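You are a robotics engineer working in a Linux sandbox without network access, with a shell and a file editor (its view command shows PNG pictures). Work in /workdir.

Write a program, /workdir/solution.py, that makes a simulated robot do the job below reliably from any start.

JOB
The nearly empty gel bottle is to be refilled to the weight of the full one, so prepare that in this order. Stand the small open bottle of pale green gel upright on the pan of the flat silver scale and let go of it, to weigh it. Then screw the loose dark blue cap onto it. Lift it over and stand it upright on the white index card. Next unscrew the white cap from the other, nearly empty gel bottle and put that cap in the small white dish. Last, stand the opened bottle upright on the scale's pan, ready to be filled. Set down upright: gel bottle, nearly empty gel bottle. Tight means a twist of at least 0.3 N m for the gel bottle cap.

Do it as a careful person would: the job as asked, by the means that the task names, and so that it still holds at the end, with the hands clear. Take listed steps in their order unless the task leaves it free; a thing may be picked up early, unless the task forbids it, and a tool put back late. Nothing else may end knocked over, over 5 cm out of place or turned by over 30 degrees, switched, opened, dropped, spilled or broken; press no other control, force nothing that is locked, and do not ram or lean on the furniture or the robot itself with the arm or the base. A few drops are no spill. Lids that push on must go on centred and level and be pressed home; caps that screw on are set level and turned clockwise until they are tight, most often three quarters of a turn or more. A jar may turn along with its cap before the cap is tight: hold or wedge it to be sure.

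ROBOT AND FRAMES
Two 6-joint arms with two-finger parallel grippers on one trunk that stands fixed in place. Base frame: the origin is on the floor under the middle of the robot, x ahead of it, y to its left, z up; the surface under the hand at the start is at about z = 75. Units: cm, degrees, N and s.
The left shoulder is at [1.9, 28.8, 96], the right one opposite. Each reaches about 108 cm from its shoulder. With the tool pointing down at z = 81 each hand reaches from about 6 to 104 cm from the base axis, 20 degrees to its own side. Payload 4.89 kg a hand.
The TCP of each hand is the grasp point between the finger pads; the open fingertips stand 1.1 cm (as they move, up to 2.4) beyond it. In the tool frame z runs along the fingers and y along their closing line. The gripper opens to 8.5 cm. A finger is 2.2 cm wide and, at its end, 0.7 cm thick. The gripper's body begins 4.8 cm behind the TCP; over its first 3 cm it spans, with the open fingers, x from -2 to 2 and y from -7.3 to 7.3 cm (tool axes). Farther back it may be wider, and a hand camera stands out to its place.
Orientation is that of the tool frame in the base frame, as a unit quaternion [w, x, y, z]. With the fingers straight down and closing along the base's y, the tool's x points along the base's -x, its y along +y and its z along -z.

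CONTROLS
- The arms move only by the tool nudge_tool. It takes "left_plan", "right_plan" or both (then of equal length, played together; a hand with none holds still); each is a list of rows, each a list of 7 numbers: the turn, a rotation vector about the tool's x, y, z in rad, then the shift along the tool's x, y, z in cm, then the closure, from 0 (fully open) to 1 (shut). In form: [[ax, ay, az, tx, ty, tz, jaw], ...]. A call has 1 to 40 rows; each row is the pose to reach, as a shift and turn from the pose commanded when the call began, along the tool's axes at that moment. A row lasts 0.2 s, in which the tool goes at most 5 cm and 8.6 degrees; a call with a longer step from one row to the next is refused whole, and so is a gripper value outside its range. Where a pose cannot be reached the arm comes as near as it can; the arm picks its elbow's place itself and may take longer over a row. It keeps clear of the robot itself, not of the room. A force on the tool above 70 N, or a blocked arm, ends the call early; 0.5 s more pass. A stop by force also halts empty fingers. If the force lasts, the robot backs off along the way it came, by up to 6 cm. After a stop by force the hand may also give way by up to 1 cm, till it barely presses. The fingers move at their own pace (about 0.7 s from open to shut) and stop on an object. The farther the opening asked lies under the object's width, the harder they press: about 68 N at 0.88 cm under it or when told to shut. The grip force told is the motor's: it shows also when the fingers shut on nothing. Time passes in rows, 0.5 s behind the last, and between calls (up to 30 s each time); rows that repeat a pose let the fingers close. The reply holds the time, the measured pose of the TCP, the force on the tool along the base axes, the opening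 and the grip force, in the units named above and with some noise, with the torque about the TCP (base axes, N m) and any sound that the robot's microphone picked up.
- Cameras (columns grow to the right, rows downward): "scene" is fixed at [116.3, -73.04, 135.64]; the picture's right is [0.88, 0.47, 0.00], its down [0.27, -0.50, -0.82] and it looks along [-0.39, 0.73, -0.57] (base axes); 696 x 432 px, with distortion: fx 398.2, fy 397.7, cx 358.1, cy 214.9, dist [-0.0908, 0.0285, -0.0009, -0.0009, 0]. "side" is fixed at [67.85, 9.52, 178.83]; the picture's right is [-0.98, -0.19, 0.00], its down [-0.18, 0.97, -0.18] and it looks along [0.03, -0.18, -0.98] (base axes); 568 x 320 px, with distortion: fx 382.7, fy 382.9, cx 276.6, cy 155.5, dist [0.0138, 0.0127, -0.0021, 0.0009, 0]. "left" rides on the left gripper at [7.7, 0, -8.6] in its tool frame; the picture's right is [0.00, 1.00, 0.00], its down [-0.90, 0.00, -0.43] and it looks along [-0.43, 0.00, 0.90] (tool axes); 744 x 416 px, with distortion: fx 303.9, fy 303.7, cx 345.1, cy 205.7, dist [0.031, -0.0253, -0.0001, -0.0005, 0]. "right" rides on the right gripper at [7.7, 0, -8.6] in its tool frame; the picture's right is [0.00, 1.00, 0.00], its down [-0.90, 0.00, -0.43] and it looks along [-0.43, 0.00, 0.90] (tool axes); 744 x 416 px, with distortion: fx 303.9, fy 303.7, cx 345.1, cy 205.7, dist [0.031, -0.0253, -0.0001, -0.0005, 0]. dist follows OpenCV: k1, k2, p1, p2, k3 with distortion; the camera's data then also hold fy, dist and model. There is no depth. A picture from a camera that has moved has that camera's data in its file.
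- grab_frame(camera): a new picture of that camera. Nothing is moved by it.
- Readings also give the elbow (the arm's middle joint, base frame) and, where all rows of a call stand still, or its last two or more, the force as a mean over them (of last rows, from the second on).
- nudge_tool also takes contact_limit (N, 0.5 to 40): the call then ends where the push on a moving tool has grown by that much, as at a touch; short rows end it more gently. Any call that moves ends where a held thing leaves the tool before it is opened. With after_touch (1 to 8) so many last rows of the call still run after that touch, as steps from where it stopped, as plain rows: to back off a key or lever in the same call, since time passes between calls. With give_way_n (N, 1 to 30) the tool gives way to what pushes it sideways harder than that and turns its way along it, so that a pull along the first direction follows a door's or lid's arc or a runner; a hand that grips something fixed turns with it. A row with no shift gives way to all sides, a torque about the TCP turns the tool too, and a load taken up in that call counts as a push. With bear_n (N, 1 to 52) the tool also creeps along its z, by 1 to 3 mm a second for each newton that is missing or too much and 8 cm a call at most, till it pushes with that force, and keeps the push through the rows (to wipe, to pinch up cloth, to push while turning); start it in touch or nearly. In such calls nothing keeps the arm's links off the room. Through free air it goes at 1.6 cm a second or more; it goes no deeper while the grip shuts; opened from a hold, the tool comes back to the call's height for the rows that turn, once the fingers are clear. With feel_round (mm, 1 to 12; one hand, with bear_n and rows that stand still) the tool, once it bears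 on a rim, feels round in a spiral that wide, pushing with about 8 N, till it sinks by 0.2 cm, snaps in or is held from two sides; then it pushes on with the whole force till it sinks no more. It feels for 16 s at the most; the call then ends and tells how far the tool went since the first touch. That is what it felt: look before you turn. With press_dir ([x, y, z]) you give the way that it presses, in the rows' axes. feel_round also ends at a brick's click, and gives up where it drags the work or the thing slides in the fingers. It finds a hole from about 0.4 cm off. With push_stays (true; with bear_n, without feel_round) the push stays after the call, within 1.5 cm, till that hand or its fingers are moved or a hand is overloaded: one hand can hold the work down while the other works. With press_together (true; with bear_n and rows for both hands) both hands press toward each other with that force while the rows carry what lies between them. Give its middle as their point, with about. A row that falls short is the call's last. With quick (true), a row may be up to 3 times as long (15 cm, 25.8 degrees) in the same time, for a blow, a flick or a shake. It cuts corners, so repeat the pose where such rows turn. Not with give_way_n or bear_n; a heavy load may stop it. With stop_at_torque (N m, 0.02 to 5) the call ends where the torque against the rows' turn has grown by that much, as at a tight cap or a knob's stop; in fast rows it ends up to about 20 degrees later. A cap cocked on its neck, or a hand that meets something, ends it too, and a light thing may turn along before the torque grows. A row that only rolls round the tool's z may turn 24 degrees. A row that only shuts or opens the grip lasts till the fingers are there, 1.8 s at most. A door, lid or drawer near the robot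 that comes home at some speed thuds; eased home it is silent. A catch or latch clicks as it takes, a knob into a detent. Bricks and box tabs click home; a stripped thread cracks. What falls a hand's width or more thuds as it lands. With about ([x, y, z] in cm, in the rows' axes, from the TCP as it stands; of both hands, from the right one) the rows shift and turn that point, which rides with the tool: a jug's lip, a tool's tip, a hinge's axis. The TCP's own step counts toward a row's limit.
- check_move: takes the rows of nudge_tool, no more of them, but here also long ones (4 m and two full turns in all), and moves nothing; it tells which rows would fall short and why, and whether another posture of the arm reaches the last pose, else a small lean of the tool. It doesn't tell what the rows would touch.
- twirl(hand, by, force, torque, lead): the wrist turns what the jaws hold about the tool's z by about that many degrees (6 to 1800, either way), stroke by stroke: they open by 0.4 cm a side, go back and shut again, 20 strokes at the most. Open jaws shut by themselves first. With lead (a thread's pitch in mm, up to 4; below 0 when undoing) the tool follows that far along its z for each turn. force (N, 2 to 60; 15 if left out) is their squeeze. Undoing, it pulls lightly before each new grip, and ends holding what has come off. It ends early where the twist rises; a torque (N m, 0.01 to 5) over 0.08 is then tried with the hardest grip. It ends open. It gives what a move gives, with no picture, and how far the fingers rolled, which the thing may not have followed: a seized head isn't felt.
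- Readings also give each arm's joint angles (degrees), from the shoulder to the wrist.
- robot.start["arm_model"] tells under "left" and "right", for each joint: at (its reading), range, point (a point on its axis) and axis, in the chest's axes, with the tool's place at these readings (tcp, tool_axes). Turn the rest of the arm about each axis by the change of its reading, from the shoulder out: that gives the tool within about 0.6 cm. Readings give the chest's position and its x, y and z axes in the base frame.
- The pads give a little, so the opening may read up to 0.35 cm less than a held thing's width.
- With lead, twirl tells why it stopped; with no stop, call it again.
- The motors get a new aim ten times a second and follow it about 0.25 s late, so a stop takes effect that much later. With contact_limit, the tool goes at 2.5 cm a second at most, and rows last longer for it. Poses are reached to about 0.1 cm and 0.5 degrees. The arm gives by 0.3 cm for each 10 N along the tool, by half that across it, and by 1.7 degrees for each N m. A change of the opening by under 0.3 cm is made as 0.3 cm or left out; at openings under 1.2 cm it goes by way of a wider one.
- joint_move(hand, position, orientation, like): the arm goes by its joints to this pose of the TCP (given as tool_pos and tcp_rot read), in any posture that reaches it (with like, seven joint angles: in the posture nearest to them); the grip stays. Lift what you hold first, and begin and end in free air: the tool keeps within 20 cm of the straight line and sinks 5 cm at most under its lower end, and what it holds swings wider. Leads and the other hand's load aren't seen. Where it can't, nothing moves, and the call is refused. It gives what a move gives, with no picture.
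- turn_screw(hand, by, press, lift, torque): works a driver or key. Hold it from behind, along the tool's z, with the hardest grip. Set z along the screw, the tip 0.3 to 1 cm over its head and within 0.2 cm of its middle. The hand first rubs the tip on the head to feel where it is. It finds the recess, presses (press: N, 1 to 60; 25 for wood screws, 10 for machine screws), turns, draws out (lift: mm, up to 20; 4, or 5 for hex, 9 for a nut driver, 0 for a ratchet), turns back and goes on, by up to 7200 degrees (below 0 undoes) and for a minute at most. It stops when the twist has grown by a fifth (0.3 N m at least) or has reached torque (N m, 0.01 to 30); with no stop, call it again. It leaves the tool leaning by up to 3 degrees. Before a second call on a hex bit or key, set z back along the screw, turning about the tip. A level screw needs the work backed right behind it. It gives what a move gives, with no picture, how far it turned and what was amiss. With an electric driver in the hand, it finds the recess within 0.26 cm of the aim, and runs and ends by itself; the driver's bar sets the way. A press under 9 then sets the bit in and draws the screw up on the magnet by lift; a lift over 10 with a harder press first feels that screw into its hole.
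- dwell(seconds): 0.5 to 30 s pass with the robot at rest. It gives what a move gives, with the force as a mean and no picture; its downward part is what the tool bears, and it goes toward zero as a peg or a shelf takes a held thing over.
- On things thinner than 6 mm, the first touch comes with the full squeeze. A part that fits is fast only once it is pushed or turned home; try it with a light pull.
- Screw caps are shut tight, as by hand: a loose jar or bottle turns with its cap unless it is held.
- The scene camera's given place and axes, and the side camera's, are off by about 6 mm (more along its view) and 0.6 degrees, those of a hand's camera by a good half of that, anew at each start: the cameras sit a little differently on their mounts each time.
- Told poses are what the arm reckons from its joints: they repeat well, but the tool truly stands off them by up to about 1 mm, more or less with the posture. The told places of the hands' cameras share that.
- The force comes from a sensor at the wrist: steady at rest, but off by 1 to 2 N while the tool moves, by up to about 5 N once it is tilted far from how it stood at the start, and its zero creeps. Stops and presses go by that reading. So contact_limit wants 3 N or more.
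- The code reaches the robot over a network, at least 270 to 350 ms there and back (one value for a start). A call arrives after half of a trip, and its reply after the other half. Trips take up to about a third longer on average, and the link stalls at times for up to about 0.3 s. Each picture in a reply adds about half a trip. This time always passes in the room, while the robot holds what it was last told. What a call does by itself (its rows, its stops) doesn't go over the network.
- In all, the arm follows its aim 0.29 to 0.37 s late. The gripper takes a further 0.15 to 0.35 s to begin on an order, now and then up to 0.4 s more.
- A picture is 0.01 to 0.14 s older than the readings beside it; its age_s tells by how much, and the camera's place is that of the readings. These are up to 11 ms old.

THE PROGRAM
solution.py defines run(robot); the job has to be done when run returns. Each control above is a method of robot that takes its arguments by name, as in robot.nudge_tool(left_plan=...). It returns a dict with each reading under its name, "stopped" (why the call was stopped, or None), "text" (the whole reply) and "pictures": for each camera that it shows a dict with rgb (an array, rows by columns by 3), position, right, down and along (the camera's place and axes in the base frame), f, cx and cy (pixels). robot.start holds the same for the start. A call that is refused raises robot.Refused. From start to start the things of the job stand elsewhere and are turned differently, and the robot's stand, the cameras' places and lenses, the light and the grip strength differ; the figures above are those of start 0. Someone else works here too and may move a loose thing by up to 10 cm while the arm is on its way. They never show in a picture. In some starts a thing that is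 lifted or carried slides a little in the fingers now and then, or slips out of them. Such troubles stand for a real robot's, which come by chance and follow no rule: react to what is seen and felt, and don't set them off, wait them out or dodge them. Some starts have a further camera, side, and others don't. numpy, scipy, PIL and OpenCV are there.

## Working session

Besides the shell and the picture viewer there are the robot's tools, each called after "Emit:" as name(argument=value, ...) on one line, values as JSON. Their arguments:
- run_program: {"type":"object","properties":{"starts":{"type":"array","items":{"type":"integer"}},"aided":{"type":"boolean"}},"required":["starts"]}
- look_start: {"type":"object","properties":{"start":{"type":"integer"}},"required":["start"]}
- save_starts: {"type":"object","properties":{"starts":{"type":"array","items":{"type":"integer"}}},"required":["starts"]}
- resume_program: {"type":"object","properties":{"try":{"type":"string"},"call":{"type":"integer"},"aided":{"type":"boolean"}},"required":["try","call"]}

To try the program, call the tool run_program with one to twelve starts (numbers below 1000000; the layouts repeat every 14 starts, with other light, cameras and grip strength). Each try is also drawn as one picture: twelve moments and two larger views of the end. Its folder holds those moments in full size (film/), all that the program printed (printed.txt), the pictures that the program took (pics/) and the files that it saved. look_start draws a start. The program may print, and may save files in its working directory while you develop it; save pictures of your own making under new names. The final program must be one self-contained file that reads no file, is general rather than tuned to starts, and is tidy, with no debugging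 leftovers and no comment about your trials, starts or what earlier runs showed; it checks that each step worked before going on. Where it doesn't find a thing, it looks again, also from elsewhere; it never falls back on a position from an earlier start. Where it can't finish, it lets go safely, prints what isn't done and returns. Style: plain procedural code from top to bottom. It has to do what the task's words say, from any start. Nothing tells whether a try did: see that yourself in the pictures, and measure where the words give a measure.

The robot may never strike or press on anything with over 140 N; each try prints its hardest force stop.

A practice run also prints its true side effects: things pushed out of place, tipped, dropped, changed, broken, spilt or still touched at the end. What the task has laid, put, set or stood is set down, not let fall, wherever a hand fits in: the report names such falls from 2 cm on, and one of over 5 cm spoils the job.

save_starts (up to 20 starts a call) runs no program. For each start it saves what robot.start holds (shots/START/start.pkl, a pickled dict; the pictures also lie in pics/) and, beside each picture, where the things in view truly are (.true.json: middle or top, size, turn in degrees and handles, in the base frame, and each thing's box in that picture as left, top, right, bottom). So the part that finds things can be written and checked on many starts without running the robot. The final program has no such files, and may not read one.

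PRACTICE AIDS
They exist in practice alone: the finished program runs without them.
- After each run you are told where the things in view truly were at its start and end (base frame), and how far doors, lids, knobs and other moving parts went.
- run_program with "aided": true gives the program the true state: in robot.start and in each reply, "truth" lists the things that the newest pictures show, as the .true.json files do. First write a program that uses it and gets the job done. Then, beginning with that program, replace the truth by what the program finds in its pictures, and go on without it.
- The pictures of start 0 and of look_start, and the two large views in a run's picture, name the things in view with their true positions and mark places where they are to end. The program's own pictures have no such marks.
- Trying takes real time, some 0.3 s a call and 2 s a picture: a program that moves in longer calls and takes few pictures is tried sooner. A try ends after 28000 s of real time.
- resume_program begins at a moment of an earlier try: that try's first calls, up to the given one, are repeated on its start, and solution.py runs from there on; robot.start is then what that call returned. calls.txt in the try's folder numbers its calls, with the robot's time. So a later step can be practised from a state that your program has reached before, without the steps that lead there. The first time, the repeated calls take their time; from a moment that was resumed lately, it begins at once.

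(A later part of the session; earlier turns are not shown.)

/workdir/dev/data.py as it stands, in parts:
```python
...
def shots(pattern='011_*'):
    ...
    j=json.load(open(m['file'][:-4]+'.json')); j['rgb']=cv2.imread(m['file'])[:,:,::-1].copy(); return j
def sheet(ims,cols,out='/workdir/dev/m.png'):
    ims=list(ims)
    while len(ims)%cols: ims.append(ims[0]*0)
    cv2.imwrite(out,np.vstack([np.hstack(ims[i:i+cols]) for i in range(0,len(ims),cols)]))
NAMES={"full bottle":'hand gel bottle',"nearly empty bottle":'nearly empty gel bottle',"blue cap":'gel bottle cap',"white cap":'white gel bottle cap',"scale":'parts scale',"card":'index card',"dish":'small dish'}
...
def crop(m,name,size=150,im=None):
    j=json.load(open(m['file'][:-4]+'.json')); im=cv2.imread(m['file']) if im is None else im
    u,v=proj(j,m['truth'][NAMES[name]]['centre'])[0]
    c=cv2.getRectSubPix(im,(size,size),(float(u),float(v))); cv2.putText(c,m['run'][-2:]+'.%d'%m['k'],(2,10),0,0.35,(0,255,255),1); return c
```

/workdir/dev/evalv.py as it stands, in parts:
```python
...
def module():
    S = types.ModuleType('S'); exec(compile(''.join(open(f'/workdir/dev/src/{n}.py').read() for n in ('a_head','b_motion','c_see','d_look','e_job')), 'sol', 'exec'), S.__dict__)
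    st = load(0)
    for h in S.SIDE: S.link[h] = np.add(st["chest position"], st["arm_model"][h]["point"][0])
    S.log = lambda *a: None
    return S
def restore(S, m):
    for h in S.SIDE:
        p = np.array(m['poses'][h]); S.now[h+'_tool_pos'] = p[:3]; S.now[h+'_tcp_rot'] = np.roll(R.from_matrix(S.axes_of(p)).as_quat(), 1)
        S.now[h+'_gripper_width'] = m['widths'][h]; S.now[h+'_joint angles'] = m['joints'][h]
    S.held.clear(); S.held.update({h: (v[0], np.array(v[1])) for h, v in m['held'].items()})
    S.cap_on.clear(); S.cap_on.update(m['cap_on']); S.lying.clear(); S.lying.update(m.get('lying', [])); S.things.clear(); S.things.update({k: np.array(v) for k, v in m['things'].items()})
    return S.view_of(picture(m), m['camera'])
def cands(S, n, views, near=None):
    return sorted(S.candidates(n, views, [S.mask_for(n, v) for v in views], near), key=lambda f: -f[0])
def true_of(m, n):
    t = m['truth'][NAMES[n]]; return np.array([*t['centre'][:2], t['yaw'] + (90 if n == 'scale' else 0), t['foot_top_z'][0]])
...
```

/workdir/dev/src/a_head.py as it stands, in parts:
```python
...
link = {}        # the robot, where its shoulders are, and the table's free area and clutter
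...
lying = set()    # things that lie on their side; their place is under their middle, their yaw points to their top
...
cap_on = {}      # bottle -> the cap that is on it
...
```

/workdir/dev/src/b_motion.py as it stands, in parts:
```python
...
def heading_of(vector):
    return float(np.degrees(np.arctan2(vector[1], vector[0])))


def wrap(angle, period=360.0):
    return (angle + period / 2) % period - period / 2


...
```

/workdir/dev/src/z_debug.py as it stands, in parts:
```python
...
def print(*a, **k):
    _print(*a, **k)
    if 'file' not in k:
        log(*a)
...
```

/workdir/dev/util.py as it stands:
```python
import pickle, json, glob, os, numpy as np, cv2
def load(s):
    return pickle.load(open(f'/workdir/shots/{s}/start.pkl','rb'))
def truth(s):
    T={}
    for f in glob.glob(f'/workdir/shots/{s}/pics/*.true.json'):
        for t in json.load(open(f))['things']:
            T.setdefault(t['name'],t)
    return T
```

Emit:
run_program(starts=[57,58,59,60,61,62], aided=true)

```text
start 57: the program ran to its end; ended at 714 s after 251 calls; force stops 0; side effects: none; picture: runs/021_start57/film.png
truly, at the start (base frame, cm): hand gel bottle middle [74.4, 7.1, 79.4], turned -138.0 degrees; parts scale pan top [71.8, 24.0, 76.8], turned -90.0 degrees; index card middle [76.1, -5.0, 75.1], turned -31.0 degrees; nearly empty gel bottle middle [57.9, -1.7, 79.4], turned 108.0 degrees; white gel bottle cap middle [57.9, -1.7, 83.6], turned 108.0 degrees; small dish middle [94.2, -4.4, 76.3], turned 144.0 degrees; parts scale tare button middle [61.4, 18.5, 76.9], slid to -0.0 (shut 0.0, open 0.2); white press top middle [57.9, -1.7, 85.0], turned to 0.0 degrees (shut 0.0, open 20.0); parts scale middle [70.0, 24.0, 75.9],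 turned -90.0 degrees; blue press top middle [82.0, -16.0, 77.4], turned to 0.0 degrees (shut 0.0, open 20.0); gel bottle cap middle [82.0, -16.0, 76.0], turned -90.0 degrees
truly, at the end (base frame, cm): hand gel bottle middle [78.9, 6.1, 79.4], turned 165.0 degrees; parts scale pan top [71.8, 24.1, 76.8], turned -90.0 degrees; index card middle [83.9, -8.6, 75.1], turned -30.0 degrees; nearly empty gel bottle middle [57.9, -1.7, 79.4], turned 108.0 degrees; white gel bottle cap middle [57.9, -1.7, 83.6], turned 108.0 degrees; small dish middle [94.2, -4.4, 76.3], turned 144.0 degrees; parts scale tare button middle [61.4, 18.6, 76.9], slid to -0.0 (shut 0.0, open 0.2); parts scale middle [70.0, 24.1, 75.9], turned -90.0 degrees
truly, parts that move: parts scale tare button slides from 0 (shut) to 2 (open) mm: -0 at the start, -0 to -0 on the way, -0 at the end; white press top turns from 0 (shut) to 20 (open) degrees: 0 at the start, 0 to 0 on the way, 0 at the end; blue press top turns from 0 (shut) to 20 (open) degrees: 0 at the start, 0 to 15.6 on the way, 0 at the end; test button slides from 0 (shut) to 2 (open) mm: -0 at the start, -0 to -0 on the way, -0 at the end
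Setback: injected.
Setback: the blue cap slipped out of the fingers.
Setback: the blue cap has fallen off.
Setback: the fingers did not close on the blue cap.
Setback: the fingers did not close on the blue cap.
Setback: the fingers did not close on the blue cap.
Setback: the fingers did not close on the blue cap.
Setback: the fingers did not close on the blue cap.
Setback: the blue cap could not be stood up.
Not done: screw the blue cap onto it; stand it on the card; unscrew the white cap; put the white cap in the dish; stand the opened bottle on the scale.

start 58: the program ran to its end; ended at 847 s after 270 calls; force stops 0; side effects: none; picture: runs/021_start58/film.png
truly, at the start (base frame, cm): hand gel bottle middle [58.0, -1.9, 79.4], turned 124.0 degrees; parts scale pan top [59.6, 25.0, 76.8], turned -90.0 degrees; index card middle [62.4, -44.1, 75.1], turned -154.0 degrees; nearly empty gel bottle middle [66.1, -17.0, 79.4], turned 100.0 degrees; white gel bottle cap middle [66.1, -17.0, 83.6], turned 100.0 degrees; small dish middle [90.2, 5.7, 76.3], turned 69.0 degrees; white press top middle [66.1, -17.0, 85.0], turned to 0.0 degrees (shut 0.0, open 20.0); parts scale tare button middle [49.2, 19.5, 76.9], slid to -0.0 (shut 0.0, open 0.2); parts scale middle [57.8, 25.0, 75.9], turned -90.0 degrees; large steel washer middle [80.7, 19.9, 75.2], turned -90.0 degrees; blue press top middle [77.0, -11.0, 77.4], turned to 0.0 degrees (shut 0.0, open 20.0)
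truly, at the end (base frame, cm): hand gel bottle middle [62.3, -44.4, 79.7], turned 164.0 degrees; parts scale pan top [59.6, 25.0, 76.8], turned -90.0 degrees; index card middle [62.4, -44.1, 75.1], turned -154.0 degrees; nearly empty gel bottle middle [59.9, 24.9, 81.2], turned 172.0 degrees; white gel bottle cap middle [90.0, 5.5, 77.0], turned 178.0 degrees; small dish middle [90.2, 5.7, 76.3], turned 69.0 degrees; blue press top middle [62.3, -44.4, 85.2], turned to 0.0 degrees (shut 0.0, open 20.0); gel bottle cap middle [62.3, -44.4, 83.8], turned -4.0 degrees; parts scale middle [57.8, 25.0, 75.9], turned -90.0 degrees; parts scale tare button middle [49.2, 19.5, 76.9], slid to -0.0 (shut 0.0, open 0.2); rechargeable battery middle [78.7, 47.9, 77.8], turned 95.0 degrees; rechargeable battery middle [78.7, 51.5, 77.8], turned 58.0 degrees; rechargeable battery middle [78.7, 55.1, 77.8], turned 21.0 degrees; rechargeable battery middle [82.3, 47.9, 77.8], turned -16.0 degrees
truly, parts that move: white press top turns from 0 (shut) to 20 (open) degrees: 0 at the start, 0 to 0 on the way, 0 at the end; parts scale tare button slides from 0 (shut) to 2 (open) mm: -0 at the start, -0 to -0 on the way, -0 at the end; blue press top turns from 0 (shut) to 20 (open) degrees: 0 at the start, 0 to 0 on the way, 0 at the end; front thumb screw turns from 0 (shut) to 720 (open) degrees: 0 at the start, 0 to 0 on the way, 0 at the end; motor test rig lid turns from 0 (shut) to 125 (open) degrees: -0 at the start, -0 to -0 on the way, -0 at the end; back thumb screw turns from 0 (shut) to 720 (open) degrees: 0 at the start, 0 to 0 on the way, 0 at the end; motor switch slides from 0 (shut) to 12 (open) mm: 0 at the start, 0 to 0 on the way, 0 at the end
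Setback: injected.
Setback: the blue cap slipped out of the fingers.
Setback: the blue cap has fallen off.
Setback: the white cap slipped out of the fingers.
The job is done.

start 59: the program ran to its end; ended at 860 s after 270 calls; force stops 0; side effects: none; picture: runs/021_start59/film.png
truly, at the start (base frame, cm): hand gel bottle middle [70.7, 7.0, 79.4], turned -97.0 degrees; parts scale pan top [71.8, 31.3, 76.8], turned -90.0 degrees; index card middle [66.3, -16.1, 75.1], turned -138.0 degrees; nearly empty gel bottle middle [56.9, 13.4, 79.4], turned 6.0 degrees; white gel bottle cap middle [56.9, 13.4, 83.6], turned 6.0 degrees; small dish middle [81.6, 3.3, 76.3], turned -101.0 degrees; white press top middle [56.9, 13.4, 85.0], turned to 0.0 degrees (shut 0.0, open 20.0); parts scale tare button middle [61.4, 25.8, 76.9], slid to -0.0 (shut 0.0, open 0.2); parts scale middle [70.0, 31.3, 75.9], turned -90.0 degrees; blue press top middle [82.0, -11.0, 77.4], turned to 0.0 degrees (shut 0.0, open 20.0); gel bottle cap middle [82.0, -11.0, 76.0], turned -90.0 degrees
truly, at the end (base frame, cm): hand gel bottle middle [65.5, -16.2, 79.7], turned 7.0 degrees; parts scale pan top [71.8, 31.6, 76.8], turned -90.0 degrees; index card middle [66.3, -16.1, 75.1], turned -138.0 degrees; nearly empty gel bottle middle [71.5, 31.5, 81.2], turned 13.0 degrees; white gel bottle cap middle [80.8, 2.9, 76.4], turned -134.0 degrees; small dish middle [81.6, 3.3, 76.3], turned -101.0 degrees; parts scale tare button middle [61.4, 26.0, 76.9], slid to -0.0 (shut 0.0, open 0.2); parts scale middle [70.0, 31.6, 75.9], turned -90.0 degrees; blue press top middle [65.5, -16.2, 85.2], turned to 0.0 degrees (shut 0.0, open 20.0); gel bottle cap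 middle [65.5, -16.2, 83.8], turned 104.0 degrees
truly, parts that move: white press top turns from 0 (shut) to 20 (open) degrees: 0 at the start, 0 to 0 on the way, 0 at the end; parts scale tare button slides from 0 (shut) to 2 (open) mm: -0 at the start, -0 to -0 on the way, -0 at the end; blue press top turns from 0 (shut) to 20 (open) degrees: 0 at the start, 0 to 0 on the way, 0 at the end; front thumb screw turns from 0 (shut) to 720 (open) degrees: 0 at the start, 0 to 0 on the way, 0 at the end; test button slides from 0 (shut) to 2 (open) mm: -0 at the start, -0 to -0 on the way, -0 at the end
Setback: injected.
Setback: the blue cap slipped out of the fingers.
Setback: the white cap slipped out of the fingers.
The job is done.

start 60: the program ran to its end; ended at 606 s after 194 calls; force stops 0; side effects: gel bottle/cap tipped; picture: runs/021_start60/film.png
truly, at the start (base frame, cm): hand gel bottle middle [77.1, -38.7, 79.4], turned 175.0 degrees; parts scale pan top [71.8, 10.1, 76.8], turned -90.0 degrees; index card middle [64.0, -47.5, 75.1], turned 36.0 degrees; nearly empty gel bottle middle [73.5, -26.1, 79.4], turned -157.0 degrees; white gel bottle cap middle [73.5, -26.1, 83.6], turned -157.0 degrees; small dish middle [101.1, -0.8, 76.3], turned 73.0 degrees; white press top middle [73.5, -26.1, 85.0], turned to 0.0 degrees (shut 0.0, open 20.0); parts scale tare button middle [61.4, 4.6, 76.9], slid to -0.0 (shut 0.0, open 0.2); parts scale middle [70.0, 10.1, 75.9], turned -90.0 degrees
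truly, at the end (base frame, cm): hand gel bottle middle [69.0, -8.0, 79.4], turned 149.0 degrees; parts scale pan top [71.5, 10.0, 76.8], turned -92.0 degrees; index card middle [64.0, -47.5, 75.1], turned 36.0 degrees; nearly empty gel bottle middle [73.5, -26.1, 79.4], turned -157.0 degrees; white gel bottle cap middle [73.5, -26.1, 83.6], turned -157.0 degrees; small dish middle [101.1, -0.8, 76.3], turned 73.0 degrees; white press top middle [73.5, -26.1, 85.0], turned to 0.0 degrees (shut 0.0, open 20.0)
truly, parts that move: white press top turns from 0 (shut) to 20 (open) degrees: 0 at the start, 0 to 0 on the way, 0 at the end; parts scale tare button slides from 0 (shut) to 2 (open) mm: -0 at the start, -0 to -0 on the way, -0 at the end; blue press top turns from 0 (shut) to 20 (open) degrees: 0 at the start, 0 to 20 on the way, 19.8 at the end; front thumb screw turns from 0 (shut) to 720 (open) degrees: 0 at the start, 0 to 0 on the way, 0 at the end; back thumb screw turns from 0 (shut) to 720 (open) degrees: 0 at the start, 0 to 0 on the way, 0 at the end; test button slides from 0 (shut) to 2 (open) mm: -0 at the start, -0 to -0 on the way, -0 at the end
Setback: the full bottle slipped out of the fingers.
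Setback: the blue cap slipped out of the fingers.
Setback: the fingers did not close on the blue cap.
Setback: the fingers did not close on the blue cap.
Setback: the fingers did not close on the blue cap.
Setback: the fingers did not close on the blue cap.
Setback: the fingers did not close on the blue cap.
Setback: the fingers did not close on the blue cap.
Setback: the fingers did not close on the blue cap.
Not done: screw the blue cap onto it; stand it on the card; unscrew the white cap; put the white cap in the dish; stand the opened bottle on the scale.

start 61: the program ran to its end; ended at 806 s after 259 calls; force stops 0; side effects: none; picture: runs/021_start61/film.png
truly, at the start (base frame, cm): hand gel bottle middle [64.2, 14.1, 79.4], turned -44.0 degrees; parts scale pan top [66.8, 32.1, 76.8], turned -90.0 degrees; index card middle [69.0, -4.2, 75.1], turned 101.0 degrees; nearly empty gel bottle middle [50.7, -3.2, 79.4], turned -165.0 degrees; white gel bottle cap middle [50.7, -3.2, 83.6], turned -165.0 degrees; small dish middle [93.0, 3.4, 76.3], turned 98.0 degrees; white press top middle [50.7, -3.2, 85.0], turned to 0.0 degrees (shut 0.0, open 20.0); parts scale tare button middle [56.4, 26.6, 76.9], slid to -0.0 (shut 0.0, open 0.2); blue press top middle [77.0, -11.0, 77.4], turned to 0.0 degrees (shut 0.0, open 20.0); gel bottle cap middle [77.0, -11.0, 76.0], turned -90.0 degrees; parts scale middle [65.0, 32.1, 75.9], turned -90.0 degrees
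truly, at the end (base frame, cm): hand gel bottle middle [68.8, -4.5, 79.7], turned 16.0 degrees; parts scale pan top [66.8, 32.1, 76.8], turned -90.0 degrees; index card middle [69.1, -4.3, 75.1], turned 100.0 degrees; nearly empty gel bottle middle [67.0, 32.3, 81.2], turned 178.0 degrees; white gel bottle cap middle [92.8, 3.7, 76.6], turned 74.0 degrees; small dish middle [93.0, 3.4, 76.3], turned 98.0 degrees; parts scale tare button middle [56.4, 26.6, 76.9], slid to -0.0 (shut 0.0, open 0.2); parts scale middle [65.0, 32.1, 75.9], turned -90.0 degrees; rechargeable battery middle [78.7, 47.9, 77.8], turned 95.0 degrees; rechargeable battery middle [78.7, 51.5, 77.8], turned 58.0 degrees; rechargeable battery middle [78.7, 55.1, 77.8], turned 21.0 degrees; rechargeable battery middle [82.3, 47.9, 77.8], turned -16.0 degrees
truly, parts that move: white press top turns from 0 (shut) to 20 (open) degrees: 0 at the start, 0 to 0 on the way, 0 at the end; parts scale tare button slides from 0 (shut) to 2 (open) mm: -0 at the start, -0 to -0 on the way, -0 at the end; blue press top turns from 0 (shut) to 20 (open) degrees: 0 at the start, 0 to 0 on the way, 0 at the end; test button slides from 0 (shut) to 2 (open) mm: -0 at the start, -0 to -0 on the way, -0 at the end
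Setback: injected.
Setback: the blue cap slipped out of the fingers.
Setback: the white cap slipped out of the fingers.
Setback: the white cap has fallen off.
The job is done.

start 62: the program ran to its end; ended at 872 s after 265 calls; force stops 0; side effects: none; picture: runs/021_start62/film.png
truly, at the start (base frame, cm): hand gel bottle middle [62.5, -13.8, 79.4], turned -177.0 degrees; parts scale pan top [76.6, 20.0, 76.8], turned -90.0 degrees; index card middle [74.3, -30.1, 75.1], turned 158.0 degrees; nearly empty gel bottle middle [57.6, -6.7, 79.4], turned -80.0 degrees; white gel bottle cap middle [57.6, -6.7, 83.6], turned -80.0 degrees; small dish middle [87.6, -3.8, 76.3], turned -142.0 degrees; parts scale tare button middle [66.2, 14.5, 76.9], slid to -0.0 (shut 0.0, open 0.2); white press top middle [57.6, -6.7, 85.0], turned to 0.0 degrees (shut 0.0, open 20.0); parts scale middle [74.8, 20.0, 75.9], turned -90.0 degrees; rechargeable battery middle [83.7, 42.9, 77.8], turned 95.0 degrees; rechargeable battery middle [87.3, 42.9, 77.8], turned -16.0 degrees; rechargeable battery middle [83.7, 46.5, 77.8], turned 58.0 degrees
truly, at the end (base frame, cm): hand gel bottle middle [74.1, -30.2, 79.7], turned 180.0 degrees; parts scale pan top [76.6, 20.2, 76.8], turned -90.0 degrees; index card middle [74.3, -30.1, 75.1], turned 158.0 degrees; nearly empty gel bottle middle [76.9, 20.1, 81.2], turned 176.0 degrees; white gel bottle cap middle [87.1, -4.1, 76.4], turned 30.0 degrees; small dish middle [87.6, -3.8, 76.3], turned -142.0 degrees; blue press top middle [74.1, -30.2, 85.2], turned to 0.0 degrees (shut 0.0, open 20.0); gel bottle cap middle [74.1, -30.2, 83.8], turned -150.0 degrees; parts scale tare button middle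 [66.3, 14.7, 76.9], slid to -0.0 (shut 0.0, open 0.2)
truly, parts that move: parts scale tare button slides from 0 (shut) to 2 (open) mm: -0 at the start, -0 to -0 on the way, -0 at the end; white press top turns from 0 (shut) to 20 (open) degrees: 0 at the start, 0 to 0 on the way, 0 at the end; blue press top turns from 0 (shut) to 20 (open) degrees: 0 at the start, 0 to 0 on the way, 0 at the end; test button slides from 0 (shut) to 2 (open) mm: -0 at the start, -0 to -0 on the way, -0 at the end; battery tester lid turns from 0 (shut) to 125 (open) degrees: -0 at the start, -0 to -0 on the way, -0 at the end; front thumb screw turns from 0 (shut) to 720 (open) degrees: 0 at the start, 0 to 0 on the way, 0 at the end; back thumb screw turns from 0 (shut) to 720 (open) degrees: 0 at the start, 0 to 0 on the way, 0 at the end
Setback: injected.
Setback: the blue cap slipped out of the fingers.
Setback: the white cap slipped out of the fingers.
The job is done.
```

```bash
cd /workdir && export OMP_NUM_THREADS=1 OPENBLAS_NUM_THREADS=1; for s in 57 60; do echo == $s; grep -v "battery" runs/021_start$s/log.txt | cut -c1-190 | head -48; grep take_hold runs/021_start$s/replies.txt | cut -c1-170; done; cat > dev/w1.py <<'E'
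import sys; sys.path.insert(0,'/workdir/dev')
from data import *
ims=[]; name=sys.argv[1]
for pat in sys.argv[2:]:
  k=0
  for m in shots(pat):
    if any(a[0]==name for a in m.get('asked',[])) and NAMES[name] in m['fresh'] and m['k']>5 and k<16:
        t=m['truth'][NAMES[name]]; k+=1
        ims.append(cv2.resize(crop(m,name,100),(200,200),interpolation=cv2.INTER_CUBIC))
        cv2.putText(ims[-1],'tilt %s z %.1f'%(t.get('tilt'),t['centre'][2]),(2,190),0,0.5,(0,255,255),1)
sheet(ims[:32],8)
E
python3 dev/w1.py 'blue cap' 021_start57 021_start60
```

```text
== 57
[  7   13] DONE find the things
[ 12   40] carry full bottle scale left [74.7  6.5 79.9 41.5  0. ] [71.9 23.3 81.7 -3.5  0. ]
[ 18   57] INJECT drop full bottle row 15 of 19 height 4.340204613110089
[ 20   64] INJECT: still held
[ 20   64] Setback: injected.
[ 23   72] set down full bottle [79.    5.92 77.52] surface 75.0
[ 29   84] carry full bottle scale left [ 79.6    5.22  79.9  -17.71   0.  ] [71.6  23.4  81.7  -2.71  0.  ]
[ 38  106] load full bottle off [-0.1  -0.04 -0.  ] tilt 1
[ 38  106] VISERR scale pic 9 [ 1.2 -0.6] [0.76, 0.75, 0.73, 0.76, 0.76]
[ 39  110] set down full bottle [71.59 23.41 76.78] surface 76.8
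[ 46  123] DONE weigh the full bottle
[ 49  132] spot [79.  6. 75.] 165
[ 49  132] carry full bottle None left [ 71.59  22.71  81.7  356.79   0.  ] [ 79.    6.   79.9 345.    0. ]
[ 59  162] set down full bottle [78.96  6.06 75.03] surface 75.0
[ 68  188] pinch 3.38
[ 77  217] holder 2.43 83.7 [0.2, -1.4, 0.4]
[ 89  251] INJECT drop blue cap row 23 of 25 height 11.700045453590619
[ 91  259] Setback: the blue cap slipped out of the fingers.
[ 96  269] Setback: the blue cap has fallen off.
[105  294] posture blue cap 0.39 0.41
[105  294] NOTFOUND blue cap pic 17 [0.39, 0.36, 0.26, 0.05, 0.05] [86.5, -1.1, 76.2]
[107  300] posture blue cap 0.52 0.77
[107  300] MOVED blue cap [ 78.96   6.06 165.    75.  ] [ 87.36  -0.84 285.    75.  ]
[109  307] posture blue cap 0.62 0.93
[111  313] mouth 0 -0.486118
[111  313] carry blue cap None right [  86.23   -1.4    78.11 1057.5    15.  ] [  81.71   -1.22   78.11 1117.5    15.  ]
[118  338] Setback: the fingers did not close on the blue cap.
[122  346] posture blue cap 0.92 0.88
[124  350] mouth 1 -0.7359783
[124  350] carry blue cap None right [  86.13   -1.3    78.11 1057.5    15.  ] [  81.71   -1.22   78.11 1117.5    15.  ]
[128  364] Setback: the fingers did not close on the blue cap.
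[132  372] posture blue cap 0.86 0.85
[134  377] mouth 0 -0.76539826
[134  377] carry blue cap None right [  86.11   -1.14   78.11 1425.     15.  ] [  81.74   -1.26   78.11 1485.     15.  ]
[139  392] Setback: the fingers did not close on the blue cap.
[140  394] SOUND heard: click
[143  400] posture blue cap 0.74 0.74
[145  410] mouth 0 -2.2902818
[145  410] carry blue cap None right [  86.25   -1.42   78.11 1830.     15.  ] [  82.     -1.36   78.11 1890.     15.  ]
[149  424] Setback: the fingers did not close on the blue cap.
[153  430] posture blue cap 0.71 0.94
[155  435] mouth 1 -2.2801635
[155  435] carry blue cap None right [  86.07   -1.16   78.11 2197.5    15.  ] [  82.05   -1.36   78.11 2257.5    15.  ]
[161  452] Setback: the fingers did not close on the blue cap.
[165  458] posture blue cap 0.77 0.96
[167  463] mouth 0 -2.2931108
[167  463] carry blue cap None right [  86.     -0.89   78.11 2565.     15.  ] [  82.09   -1.35   78.11 2625.     15.  ]
[174  485] set down blue cap [81.91 -0.99 74.99] surface 75.0
17 nudge_tool 55.8 carry>pick_up>take_hold>set_jaws left [74.66  6.46 79.86 41.47 -0.09] w 2.47 g 86.0 F [0.2, -0.8, 0.4] T [0.11, 0.02, 0.0] 
35 nudge_tool 99.4 carry>pick_up>take_hold>set_jaws left [ 79.59   5.19  79.84 -17.72   0.04] w 2.47 g 86.1 F [0.2, 0.3, 0.6] T [-0.04, 0.02, 0.02] 
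56 nudge_tool 153.0 carry>pick_up>take_hold>set_jaws left [71.61 22.69 81.66 -2.86 -0.23] w 2.47 g 85.8 F [-0.3, -0.7, 0.7] T [0.1, -0.04, 0.01] 
88 nudge_tool 249.0 screw_on_blue_cap>fetch_blue_cap>take_hold>set_jaws right [ 82.3  -15.59  77.9  -67.57  -0.19] w 2.28 g 84.4 F [0.3, -0.2, 0.4] T [0.03, 0.05, 0.01] 
118 nudge_tool 337.9 carry>pick_up>take_hold>set_jaws right [ 86.1   -1.44  78.15 -22.35  15.03] w 3.23 g 87.4 F [0.3, -1.5, 0.5] T [0.1, 0.03, 0.04] 
128 nudge_tool 364.1 carry>pick_up>take_hold>set_jaws right [ 86.14  -1.33  78.17 -22.43  14.98] w 3.15 g 87.5 F [-0.3, -1.1, -0.1] T [0.11, -0.02, 0.07] 
139 nudge_tool 392.1 carry>pick_up>take_hold>set_jaws right [ 86.15  -1.14  78.07 -14.86  14.97] w 2.55 g 70.5 F [0.4, -1.2, -0.5] T [0.17, 0.03, 0.08] 
149 nudge_tool 424.3 carry>pick_up>take_hold>set_jaws right [86.23 -1.41 78.11 29.83 15.03] w 3.27 g 88.1 F [0.7, -0.2, 0.0] T [0.02, 0.09, 0.03] 
161 nudge_tool 452.3 carry>pick_up>take_hold>set_jaws right [86.06 -1.21 78.12 37.64 15.08] w 3.23 g 87.2 F [0.3, 0.1, 0.3] T [-0.01, 0.06, 0.02] 
171 nudge_tool 477.5 carry>pick_up>take_hold>set_jaws right [85.99 -0.91 78.13 44.71 15.33] w 2.39 g 84.2 F [0.5, 0.2, 0.9] T [-0.06, 0.09, 0.03] 
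185 nudge_tool 518.4 stand_up>tip>take_hold>set_jaws right [ 82.6   -2.94  77.68 -82.4  -44.73] w 2.32 g 84.6 F [0.2, 1.7, 2.9] T [-0.51, -0.03, 0.07] 
200 nudge_tool 563.1 stand_up>tip>take_hold>set_jaws right [80.81 -1.67 77.64 45.13 45.36] w 2.28 g 85.1 F [0.5, 0.3, 1.4] T [-0.13, 0.15, 0.06] 
214 nudge_tool 609.2 carry>pick_up>take_hold>set_jaws right [82.56 -1.37 77.91 90.    0.08] w 2.28 g 85.6 F [1.0, 0.0, 0.4] T [-0.01, 0.14, 0.02] 
230 nudge_tool 651.0 carry>pick_up>take_hold>set_jaws right [ 81.57  -0.89  77.94 -29.8   -0.16] w 2.32 g 84.9 F [0.4, -0.6, 0.0] T [0.08, 0.08, 0.01] 
245 nudge_tool 690.6 stand_up>tip>take_hold>set_jaws right [80.93 -1.41 77.63 45.06 44.94] w 2.32 g 85.4 F [0.6, -0.1, 1.7] T [-0.14, 0.19, 0.08] 
== 60
[  7   15] DONE find the things
[ 11   37] carry full bottle scale right [ 77.1 -38.9  79.9 356.    0. ] [ 71.5   9.9  81.7 386.    0. ]
[ 19   61] INJECT drop full bottle row 6 of 19 height 3.4008070353120416
[ 21   66] Setback: the full bottle slipped out of the fingers.
[ 25   72] posture full bottle 0.7 0.93
[ 25   72] MOVED full bottle [79.18  0.45 20.04 75.  ] [82.68  1.65 93.04 75.  ]
[ 27   84] posture full bottle 0.72 0.94
[ 27   84] carry full bottle None right [ 82.98   1.55  77.9  299.04   0.  ] [ 76.    -7.    77.9  359.04   0.  ]
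[ 35  124] set down full bottle [75.93 -6.99 75.01] surface 75.0
[ 39  129] posture full bottle 0.73 0.95
[ 39  129] tip full bottle right [ 75.6   -6.89  77.73 360.04  45.  ] [ 78.05  -8.05  80.48 315.04 -45.  ]
[ 41  141] VISERR full bottle pic 10 [-1.37 -0.09] [1.0, 1.0, 0.89, 1.0, 1.0]
[ 48  168] set down full bottle [77.06 -6.93 75.16] surface 75.0
[ 52  175] posture full bottle 0.95 0.38
[ 54  185] carry full bottle scale right [76.96 -7.03 79.9  45.04  0.  ] [71.4  10.17 81.7  30.04  0.  ]
[ 63  209] load full bottle off [0.02 0.07 0.01] tilt 0
[ 64  213] set down full bottle [71.49 10.17 76.81] surface 76.8
[ 71  226] DONE weigh the full bottle
[ 73  230] spot [69. -8. 75.] 150
[ 73  230] carry full bottle None right [71.29 10.07 81.7  30.54  0.  ] [ 69.   -8.   79.9 -30.    0. ]
[ 80  252] set down full bottle [69.02 -7.95 74.97] surface 75.0
[ 86  270] pinch 3.4
[ 97  300] holder 2.44 59.1 [-0.1, -2.5, -0.1]
[108  332] INJECT drop blue cap row 25 of 26 height 11.669963161458156
[109  339] SOUND heard: thud
[110  341] Setback: the blue cap slipped out of the fingers.
[118  365] posture blue cap 0.48 0.63
[118  365] MOVED blue cap [ 76.91 -12.92  15.98  75.  ] [ 78.31 -25.42  90.98  75.  ]
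[120  372] posture blue cap 0.87 0.87
[123  383] mouth 1 -0.5004325
[123  383] carry blue cap None right [ 78.31 -25.52  77.9  398.48   0.  ] [ 67.   -18.    77.9  458.48   0.  ]
[128  401] SOUND heard: click
[128  401] Setback: the fingers did not close on the blue cap.
[132  408] posture blue cap 0.7 0.74
[134  416] mouth 0 -1.2535756
[134  416] carry blue cap None right [ 78.61 -25.52  77.9  765.98   0.  ] [ 67.   -18.    77.9  645.98   0.  ]
[138  433] Setback: the fingers did not close on the blue cap.
[142  439] posture blue cap 0.77 0.73
[144  448] mouth 1 -1.2466679
[144  448] carry blue cap None right [ 78.71 -25.52  77.9  765.98   0.  ] [ 67.   -18.    77.9  645.98   0.  ]
[149  467] Setback: the fingers did not close on the blue cap.
[153  473] posture blue cap 0.74 0.72
[155  482] mouth 0 -1.211055
[155  482] carry blue cap None right [  78.61  -25.52   77.9  1125.98    0.  ] [  67.    -18.     77.9  1005.98    0.  ]
[159  499] Setback: the fingers did not close on the blue cap.
[163  505] posture blue cap 0.77 0.73
[165  514] mouth 1 -1.241884
[165  514] carry blue cap None right [  78.61  -25.32   77.9  1485.98    0.  ] [  67.    -18.     77.9  1365.98    0.  ]
17 nudge_tool 53.6 carry>pick_up>take_hold>set_jaws right [ 77.16 -38.93  79.87  -4.01   0.01] w 2.48 g 57.8 F [-0.2, -0.3, 0.1] T [0.03, -0.02, -0.01] 
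32 nudge_tool 115.3 carry>pick_up>take_hold>set_jaws right [ 83.01   1.52  77.9  -61.08   0.  ] w 3.43 g 77.7 F [0.7, 0.1, 0.6] T [-0.07, 0.01, 0.0] 
45 nudge_tool 157.3 stand_up>tip>take_hold>set_jaws right [75.58 -6.9  77.76 -0.   45.03] w 3.43 g 77.9 F [2.0, 2.3, -3.8] T [-0.2, -0.12, -0.23] 
60 nudge_tool 202.3 carry>pick_up>take_hold>set_jaws right [76.94 -7.05 79.91 45.03  0.03] w 2.48 g 58.5 F [-0.3, -0.1, 0.7] T [0.03, -0.03, 0.0] 
77 nudge_tool 243.5 carry>pick_up>take_hold>set_jaws right [71.28 10.07 81.71 30.74  0.08] w 2.48 g 57.4 F [-0.5, 0.3, 0.5] T [-0.05, -0.08, 0.0] 
107 nudge_tool 330.2 screw_on_blue_cap>fetch_blue_cap>take_hold>set_jaws right [ 81.93 -16.    77.93 -67.16   0.06] w 2.28 g 45.8 F [-0.5, -0.2, 0.7] T [0.03, -0.07, -0.0
128 nudge_tool 401.3 carry>pick_up>take_hold>set_jaws right [ 78.4  -25.53  77.96  38.79  -0.29] w 3.17 g 77.9 F [-0.4, -0.3, 0.7] T [0.03, -0.04, -0.02] 
138 nudge_tool 433.4 carry>pick_up>take_hold>set_jaws right [ 78.64 -25.52  77.96  46.05   0.  ] w 3.2 g 77.9 F [0.0, -0.6, 0.1] T [0.08, 0.02, -0.01] 
149 nudge_tool 466.9 carry>pick_up>take_hold>set_jaws right [ 78.69 -25.51  77.87  45.9   -0.04] w 3.23 g 77.4 F [0.6, 0.3, 0.5] T [-0.05, 0.07, -0.01] 
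159 nudge_tool 499.3 carry>pick_up>take_hold>set_jaws right [ 78.6  -25.54  77.92  46.16  -0.15] w 3.23 g 78.2 F [-0.4, -0.1, -0.2] T [0.03, -0.05, -0.02] 
169 nudge_tool 531.2 carry>pick_up>take_hold>set_jaws right [ 78.6  -25.33  77.92  46.31  -0.11] w 3.23 g 77.7 F [0.1, 0.1, 0.7] T [0.0, 0.02, -0.01] 
180 nudge_tool 564.2 carry>pick_up>take_hold>set_jaws right [ 78.18 -25.43  77.96  38.28  -0.22] w 3.23 g 78.1 F [0.4, 0.0, -0.1] T [0.0, 0.06, -0.01] 
191 nudge_tool 597.4 carry>pick_up>take_hold>set_jaws right [ 78.22 -25.26  77.84  46.16  -0.11] w 3.23 g 77.9 F [0.1, 0.0, 0.7] T [0.01, 0.04, -0.01] 
```

View /workdir/dev/m.png

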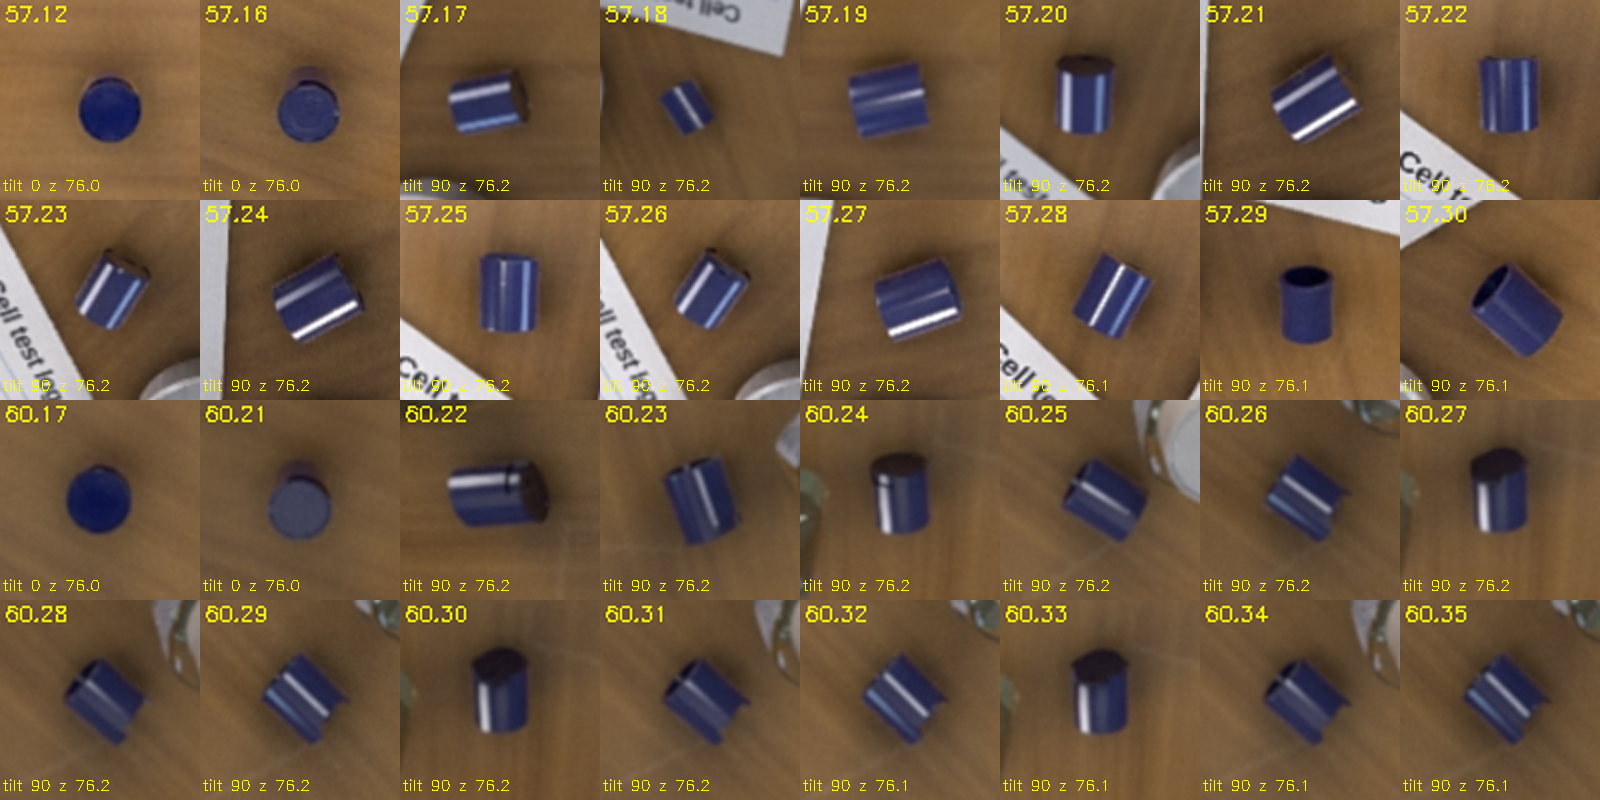

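```bash
cd /workdir && grep -v "battery" runs/021_start57/log.txt | cut -c1-190 | tail -n +48; python3 - <<'E'
import sys; sys.path.insert(0,'/workdir/dev')
from data import *
for m in shots('021_start57')[34:]:
    t=m['truth']['gel bottle cap']; print(m['k'],t['centre'],t.get('tilt'),t['yaw'],m['lying'],m['stack'][-4:-2],[np.round(a[3],1).tolist() if a[3] else None for a in m.get('asked',[])])
E
```

```text
[174  485] set down blue cap [81.91 -0.99 74.99] surface 75.0
[178  492] posture blue cap 0.95 0.93
[181  503] mouth 1 0.038991593
[181  503] tip blue cap right [  82.61   -2.96   77.63 2437.5   -45.  ] [  80.71   -1.74   77.83 2550.     45.  ]
[189  534] set down blue cap [82.07 -0.99 74.79] surface 75.0
[193  541] posture blue cap 0.81 0.46
[195  547] mouth 1 -2.5181909
[195  547] tip blue cap right [ 80.82  -1.64  77.63 405.    45.  ] [ 82.    -2.48  77.83 270.   -45.  ]
[203  576] set down blue cap [82.04 -0.97 74.67] surface 75.0
[207  584] posture blue cap 0.82 0.76
[209  588] mouth 1 -0.4174297
[209  588] carry blue cap None right [  82.54   -1.37   77.9  -270.      0.  ] [  82.    -1.    77.9 -210.     0. ]
[217  617] set down blue cap [81.99 -1.03 75.  ] surface 75.0
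[221  623] posture blue cap 0.76 0.7
[224  635] mouth 0 -1.1373688
[224  635] carry blue cap None right [ 81.59  -0.93  77.9  330.     0.  ] [ 82.   -1.   77.9 405.    0. ]
[233  661] set down blue cap [82.11 -0.97 74.98] surface 75.0
[237  668] posture blue cap 0.87 0.83
[239  672] mouth 0 -0.95658195
[239  672] tip blue cap right [ 80.86  -1.42  77.63 765.    45.  ] [ 82.    -2.48  77.83 630.   -45.  ]
[248  704] set down blue cap [82.07 -0.98 74.85] surface 75.0
[250  708] Setback: the blue cap could not be stood up.
[251  714] Not done: screw the blue cap onto it; stand it on the card; unscrew the white cap; put the white cap in the dish; stand the opened bottle on the scale.
34 [86.2, -1.4, 76.2] 90 165.0 ['blue cap'] ['inspect', 'glance'] [[86.3, -0.6, 2235.0, 75.0]]
35 [86.2, -1.4, 76.2] 90 165.0 ['blue cap'] ['stand_up', 'mouth_is_at_top'] [[86.1, -1.0, 2235.0, 75.0]]
36 [86.2, -1.4, 76.2] 90 165.0 ['blue cap'] ['is_still_there', 'glance'] [[86.3, -0.6, 2235.0, 75.0]]
37 [82.8, -1.9, 76.2] 90 -169.0 ['blue cap'] ['inspect', 'glance'] [[82.4, -1.5, 2437.5, 75.0]]
38 [82.8, -1.9, 76.2] 90 -169.0 ['blue cap'] ['stand_up', 'mouth_is_at_top'] [[82.8, -1.7, 2527.5, 75.0]]
39 [82.8, -1.9, 76.2] 90 -169.0 ['blue cap'] ['is_still_there', 'glance'] [[83.0, -1.2, 2437.5, 75.0]]
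40 [82.0, -1.0, 76.6] 180 -110.0 [] ['inspect', 'glance'] [[81.9, -0.6, 30.0, 75.0]]
41 [82.0, -1.0, 76.6] 180 -110.0 [] ['stand_up', 'mouth_is_at_top'] [[82.3, -0.7, 30.0, 75.0]]
42 [82.0, -1.0, 76.6] 180 -110.0 [] ['is_still_there', 'glance'] [[82.3, -0.4, 210.0, 75.0]]
43 [82.2, -1.4, 76.2] 90 180.0 ['blue cap'] ['inspect', 'glance'] [[82.5, -1.4, -270.0, 75.0]]
44 [82.2, -1.4, 76.2] 90 180.0 ['blue cap'] ['stand_up', 'mouth_is_at_top'] [[82.3, -1.3, -180.0, 75.0]]
45 [82.2, -1.4, 76.2] 90 180.0 ['blue cap'] ['is_still_there', 'glance'] [[81.9, -1.1, -90.0, 75.0]]
46 [82.1, -0.9, 76.2] 90 -127.0 ['blue cap'] ['inspect', 'glance'] [[81.6, -0.9, -30.0, 75.0]]
47 [82.1, -0.9, 76.2] 90 -127.0 ['blue cap'] ['stand_up', 'mouth_is_at_top'] [[81.8, -0.4, -30.0, 75.0]]
48 [82.1, -0.9, 76.2] 90 -127.0 ['blue cap'] ['is_still_there', 'glance'] [[82.0, -0.8, 240.0, 75.0]]
49 [82.3, -0.5, 76.2] 90 136.0 ['blue cap'] ['inspect', 'glance'] [[81.9, -0.4, 405.0, 75.0]]
50 [82.3, -0.5, 76.2] 90 136.0 ['blue cap'] ['stand_up', 'mouth_is_at_top'] [[81.8, -0.6, 405.0, 75.0]]
51 [82.3, -0.5, 76.2] 90 136.0 ['blue cap'] ['is_still_there', 'glance'] [[82.1, -0.2, 585.0, 75.0]]
```

```bash
cd /workdir && for d in runs/0{0,1}*_start*; do f=$d/log.txt; [ -f $f ] || continue; grep -q INJECT $f && continue; grep -H "slipped\|fallen" $f | cut -c1-150; done; ls runs | sed 's/_start.*//' | uniq -c | tr '\n' ' '; echo; for d in runs/01[126]_start*; do grep -h "load.*off" $d/log.txt | awk -v d=$d '{print d, $0}' ; done | sed 's/[][]/ /g' | awk '{z=$(NF-2); if (z<-0.3 || z>0.3 || $NF>3) print}' | cut -c1-150; grep -h "set down" runs/01[126]_start*/log.txt | sed 's/[][]/ /g' | awk '{z=$(NF-2)-$NF; if (z>0.25) print $5,$6,z}' | sort | tr '\n' ';'
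```

```text
runs/012_start27/log.txt:[ 69  193] Setback: the blue cap slipped out of the fingers.
      1 002       1 003       1 004       1 005       1 006       1 007       1 008       1 009       4 010      12 011      12 012       1 013       1 014       1 015      12 016       4 017       6 018       1 019       1 020       6 021 
runs/011_start14   19   44  load full bottle off  -0.29 -0.26 -0.53  tilt 0
runs/011_start14   97  301  load full bottle off  -0.17  0.02 -0.46  tilt 0
runs/011_start23   97  267  load full bottle off   0.07  0.02 -1.45  tilt 0
runs/012_start29   19   56  load full bottle off   0.33 -0.04 -0.44  tilt 0
runs/012_start30  167  550  load nearly empty bottle off   0.07 -0.09 -0.37  tilt 0
runs/012_start36   21   63  load full bottle off   0.1  -0.08 -1.63  tilt 0
runs/016_start39   98  288  load full bottle off  -0.02  0.12 -0.58  tilt 0
runs/016_start42   18   56  load full bottle off  -0.3  -0.17 -1.44  tilt 1
runs/016_start44  100  308  load full bottle off   0.01 -0.01 -0.44  tilt 0
runs/016_start45   21   64  load full bottle off   0.24  0.07 -1.61  tilt 0
runs/016_start46  177  528  load nearly empty bottle off   0.09  0.08 -0.43  tilt 0
runs/016_start47   21   63  load full bottle off  -0.15  0.01 -0.52  tilt 0
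full bottle 0.26;full bottle 0.3;full bottle 0.37;full bottle 0.38;full bottle 0.38;full bottle 0.43;full bottle 0.48;full bottle 0.49;full bottle 0.56;full bottle 0.6;full bottle 1.27;full bottle 1.47;full bottle 1.49;full bottle 1.54;full bottle 1.54;full bottle 1.64;full bottle 1.68;full bottle 1.8;nearly empty 0.26;nearly empty 0.33;nearly empty 0.43;nearly empty 0.57;white cap 0.62;white cap 0.75;
```

```bash
cd /workdir && export OMP_NUM_THREADS=1 OPENBLAS_NUM_THREADS=1; cat > dev/w4.py <<'E'
import sys; sys.path.insert(0,'/workdir/dev')
A=sys.argv[1:]; sys.argv=sys.argv[:1]
from evalv import *
from scipy.spatial import cKDTree
S=module(); S.link['clutter']=cKDTree([[0,0]]); data=[]
for pat in A:
 for m in shots(pat):
  for n,top in ((S.BLUE,'blue press top'),(S.WHITE,'white press top')):
    if NAMES[n] not in m['fresh'] or not 70<m['truth'][NAMES[n]].get('tilt',0)<110: continue
    t=true_of(m,n)
    if any(v[0]==n for v in m['held'].values()) or np.linalg.norm(np.array(m['poses'][m['camera']][:2])-t[:2])>15 or t[3]<70: continue
    tr=m['truth'][NAMES[n]]
    axis=S.heading_of(np.subtract(m['truth'][top]['centre'],tr['centre'])) if top in m['fresh'] else None
    view=restore(S,m); S.lying.add(n); S.cap_on={k:v for k,v in S.cap_on.items() if v!=n}
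    fits=cands(S,n,[view],t*[1,1,0,1]+[1,2,0,0]); fits=[f for f in fits if np.linalg.norm(f[1][:2]-t[:2])<1.5]
    if fits: data.append((m,n,axis,tr['yaw'],fits[0]))
pickle.dump(data,open('dev/lying.pkl','wb'))
for m,n,axis,yaw,f in data: print(m['run'][-2:]+'.%d'%m['k'],n[0],axis and round(axis),yaw,axis and round(S.wrap(f[1][2]-axis,180)),round(f[0],2),end=' | ')
E
python3 dev/w4.py '017_*' '018_*' '021_*'
```

```text
39.4 b -16 -105.0 1 0.91 | 39.5 b -16 -105.0 1 0.82 | 39.6 b -16 -105.0 1 0.88 | 39.7 b -16 -105.0 1 0.82 | 39.8 b -16 -105.0 1 0.94 | 39.12 w -111 159.0 -1 1.0 | 39.13 w -111 159.0 6 1.0 | 39.14 w -111 159.0 -1 1.0 | 41.4 b 16 -75.0 -1 0.97 | 41.5 b 16 -75.0 -1 0.89 | 41.6 b 16 -75.0 -1 0.99 | 41.7 b 16 -75.0 -1 0.99 | 41.8 b 16 -75.0 -1 0.91 | 41.12 w -138 133.0 3 0.99 | 41.13 w -138 133.0 3 0.93 | 41.14 w -138 133.0 3 0.92 | 42.4 b 90 0.0 0 0.81 | 42.5 b 90 0.0 0 0.86 | 42.6 b 90 0.0 0 0.94 | 42.7 b 90 0.0 0 0.61 | 42.8 b 90 0.0 0 0.99 | 45.4 b -45 -135.0 0 0.88 | 45.5 b -45 -135.0 0 0.72 | 45.6 b -45 -135.0 0 0.89 | 45.7 b -45 -135.0 0 0.99 | 45.8 b -45 -135.0 0 0.86 | 45.12 w -90 3.0 0 1.0 | 45.13 w -90 3.0 8 1.0 | 45.14 w -90 3.0 0 1.0 | 54.21 b 159 67.0 -1 0.79 | 54.22 b 159 67.0 -1 0.86 | 54.23 b 159 67.0 -1 1.0 | 54.39 w 118 -153.0 2 1.0 | 54.40 w 118 -153.0 2 1.0 | 54.41 w 118 -153.0 2 1.0 | 54.42 w 118 -153.0 2 0.84 | 54.44 w -172 -80.0 7 0.99 | 54.45 w -172 -80.0 -1 0.95 | 56.14 b 117 27.0 3 0.61 | 56.15 b 117 27.0 3 0.89 | 56.16 b 117 27.0 3 0.62 | 56.17 b 117 27.0 3 0.99 | 56.18 b 0.0 -89.0 0.0 0.94 | 56.19 b 0.0 -89.0 0.0 0.99 | 56.20 b 0.0 -89.0 0.0 0.95 | 56.21 b 60 -29.0 0 0.89 | 56.22 b 60 -29.0 0 0.93 | 56.23 b 60 -29.0 0 0.86 | 57.17 b 102 -167.0 3 0.53 | 57.18 b 102 -167.0 3 0.76 | 57.19 b 102 -167.0 3 0.92 | 57.20 b 102 -167.0 85 0.49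 | 57.21 b 102 -167.0 3 0.55 | 57.22 b 98 -171.0 -1 0.9 | 57.23 b 98 -171.0 -1 0.54 | 57.24 b 98 -171.0 -1 0.73 | 57.25 b 94 -174.0 3 0.86 | 57.26 b 94 -174.0 3 0.58 | 57.27 b 94 -174.0 3 0.78 | 57.28 b 77 166.0 -2 0.72 | 57.29 b 77 166.0 -2 0.97 | 57.30 b 77 166.0 -2 0.95 | 57.31 b 77 166.0 -2 0.95 | 57.32 b 77 166.0 -2 0.94 | 57.33 b 77 166.0 -2 0.97 | 57.34 b 74 165.0 1 0.97 | 57.35 b 74 165.0 1 0.98 | 57.36 b 74 165.0 1 1.0 | 57.37 b 102 -169.0 -5 0.92 | 57.38 b 102 -169.0 -12 0.59 | 57.39 b 102 -169.0 -5 0.81 | 57.43 b 86 180.0 4 0.75 | 57.44 b 86 180.0 -3 0.74 | 57.45 b 86 180.0 4 0.94 | 57.46 b 150 -127.0 0 0.7 | 57.47 b 150 -127.0 0 0.72 | 57.48 b 150 -127.0 0 0.69 | 57.49 b -135 136.0 0 0.84 | 57.50 b -135 136.0 0 0.83 | 57.51 b -135 136.0 0 0.97 | 60.22 b 94 5.0 -4 0.62 | 60.23 b 94 5.0 -4 0.88 | 60.24 b 94 5.0 86 0.47 | 60.25 b 94 5.0 3 0.88 | 60.26 b 94 3.0 3 0.73 | 60.27 b 94 3.0 -4 0.7 | 60.28 b 94 3.0 3 0.77 | 60.29 b 94 3.0 3 0.65 | 60.30 b 94 3.0 -4 0.72 | 60.31 b 94 3.0 3 0.78 | 60.32 b 94 2.0 -4 0.64 | 60.33 b 94 2.0 -4 0.72 | 60.34 b 94 2.0 -4 0.76 | 60.35 b 94 2.0 -4 0.66 | 60.36 b 94 2.0 -4 0.73 | 60.37 b 94 2.0 3 0.77 | 60.38 b 94 1.0 -4 0.7 | 60.39 b 94 1.0 -4 0.73 | 60.40 b 94 1.0 -4 0.76 | 60.41 b 90 1.0 8 0.72 | 60.42 b 90 1.0 0 0.68 | 60.43 b 90 1.0 7 0.76 | 61.32 w -129 -39.0 2 1.0 | 61.33 w -129 -39.0 2 1.0 | 61.35 w -129 -39.0 -88 0.69 | 61.37 w -17 74.0 -88 0.77 | 61.38 w -17 74.0 -88 0.93 | 62.17 b 58 149.0 -5 0.76 | 62.18 b 58 149.0 2 0.94 | 62.19 b 58 149.0 2 0.93 | 62.20 b 58 149.0 2 0.9 | 
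```

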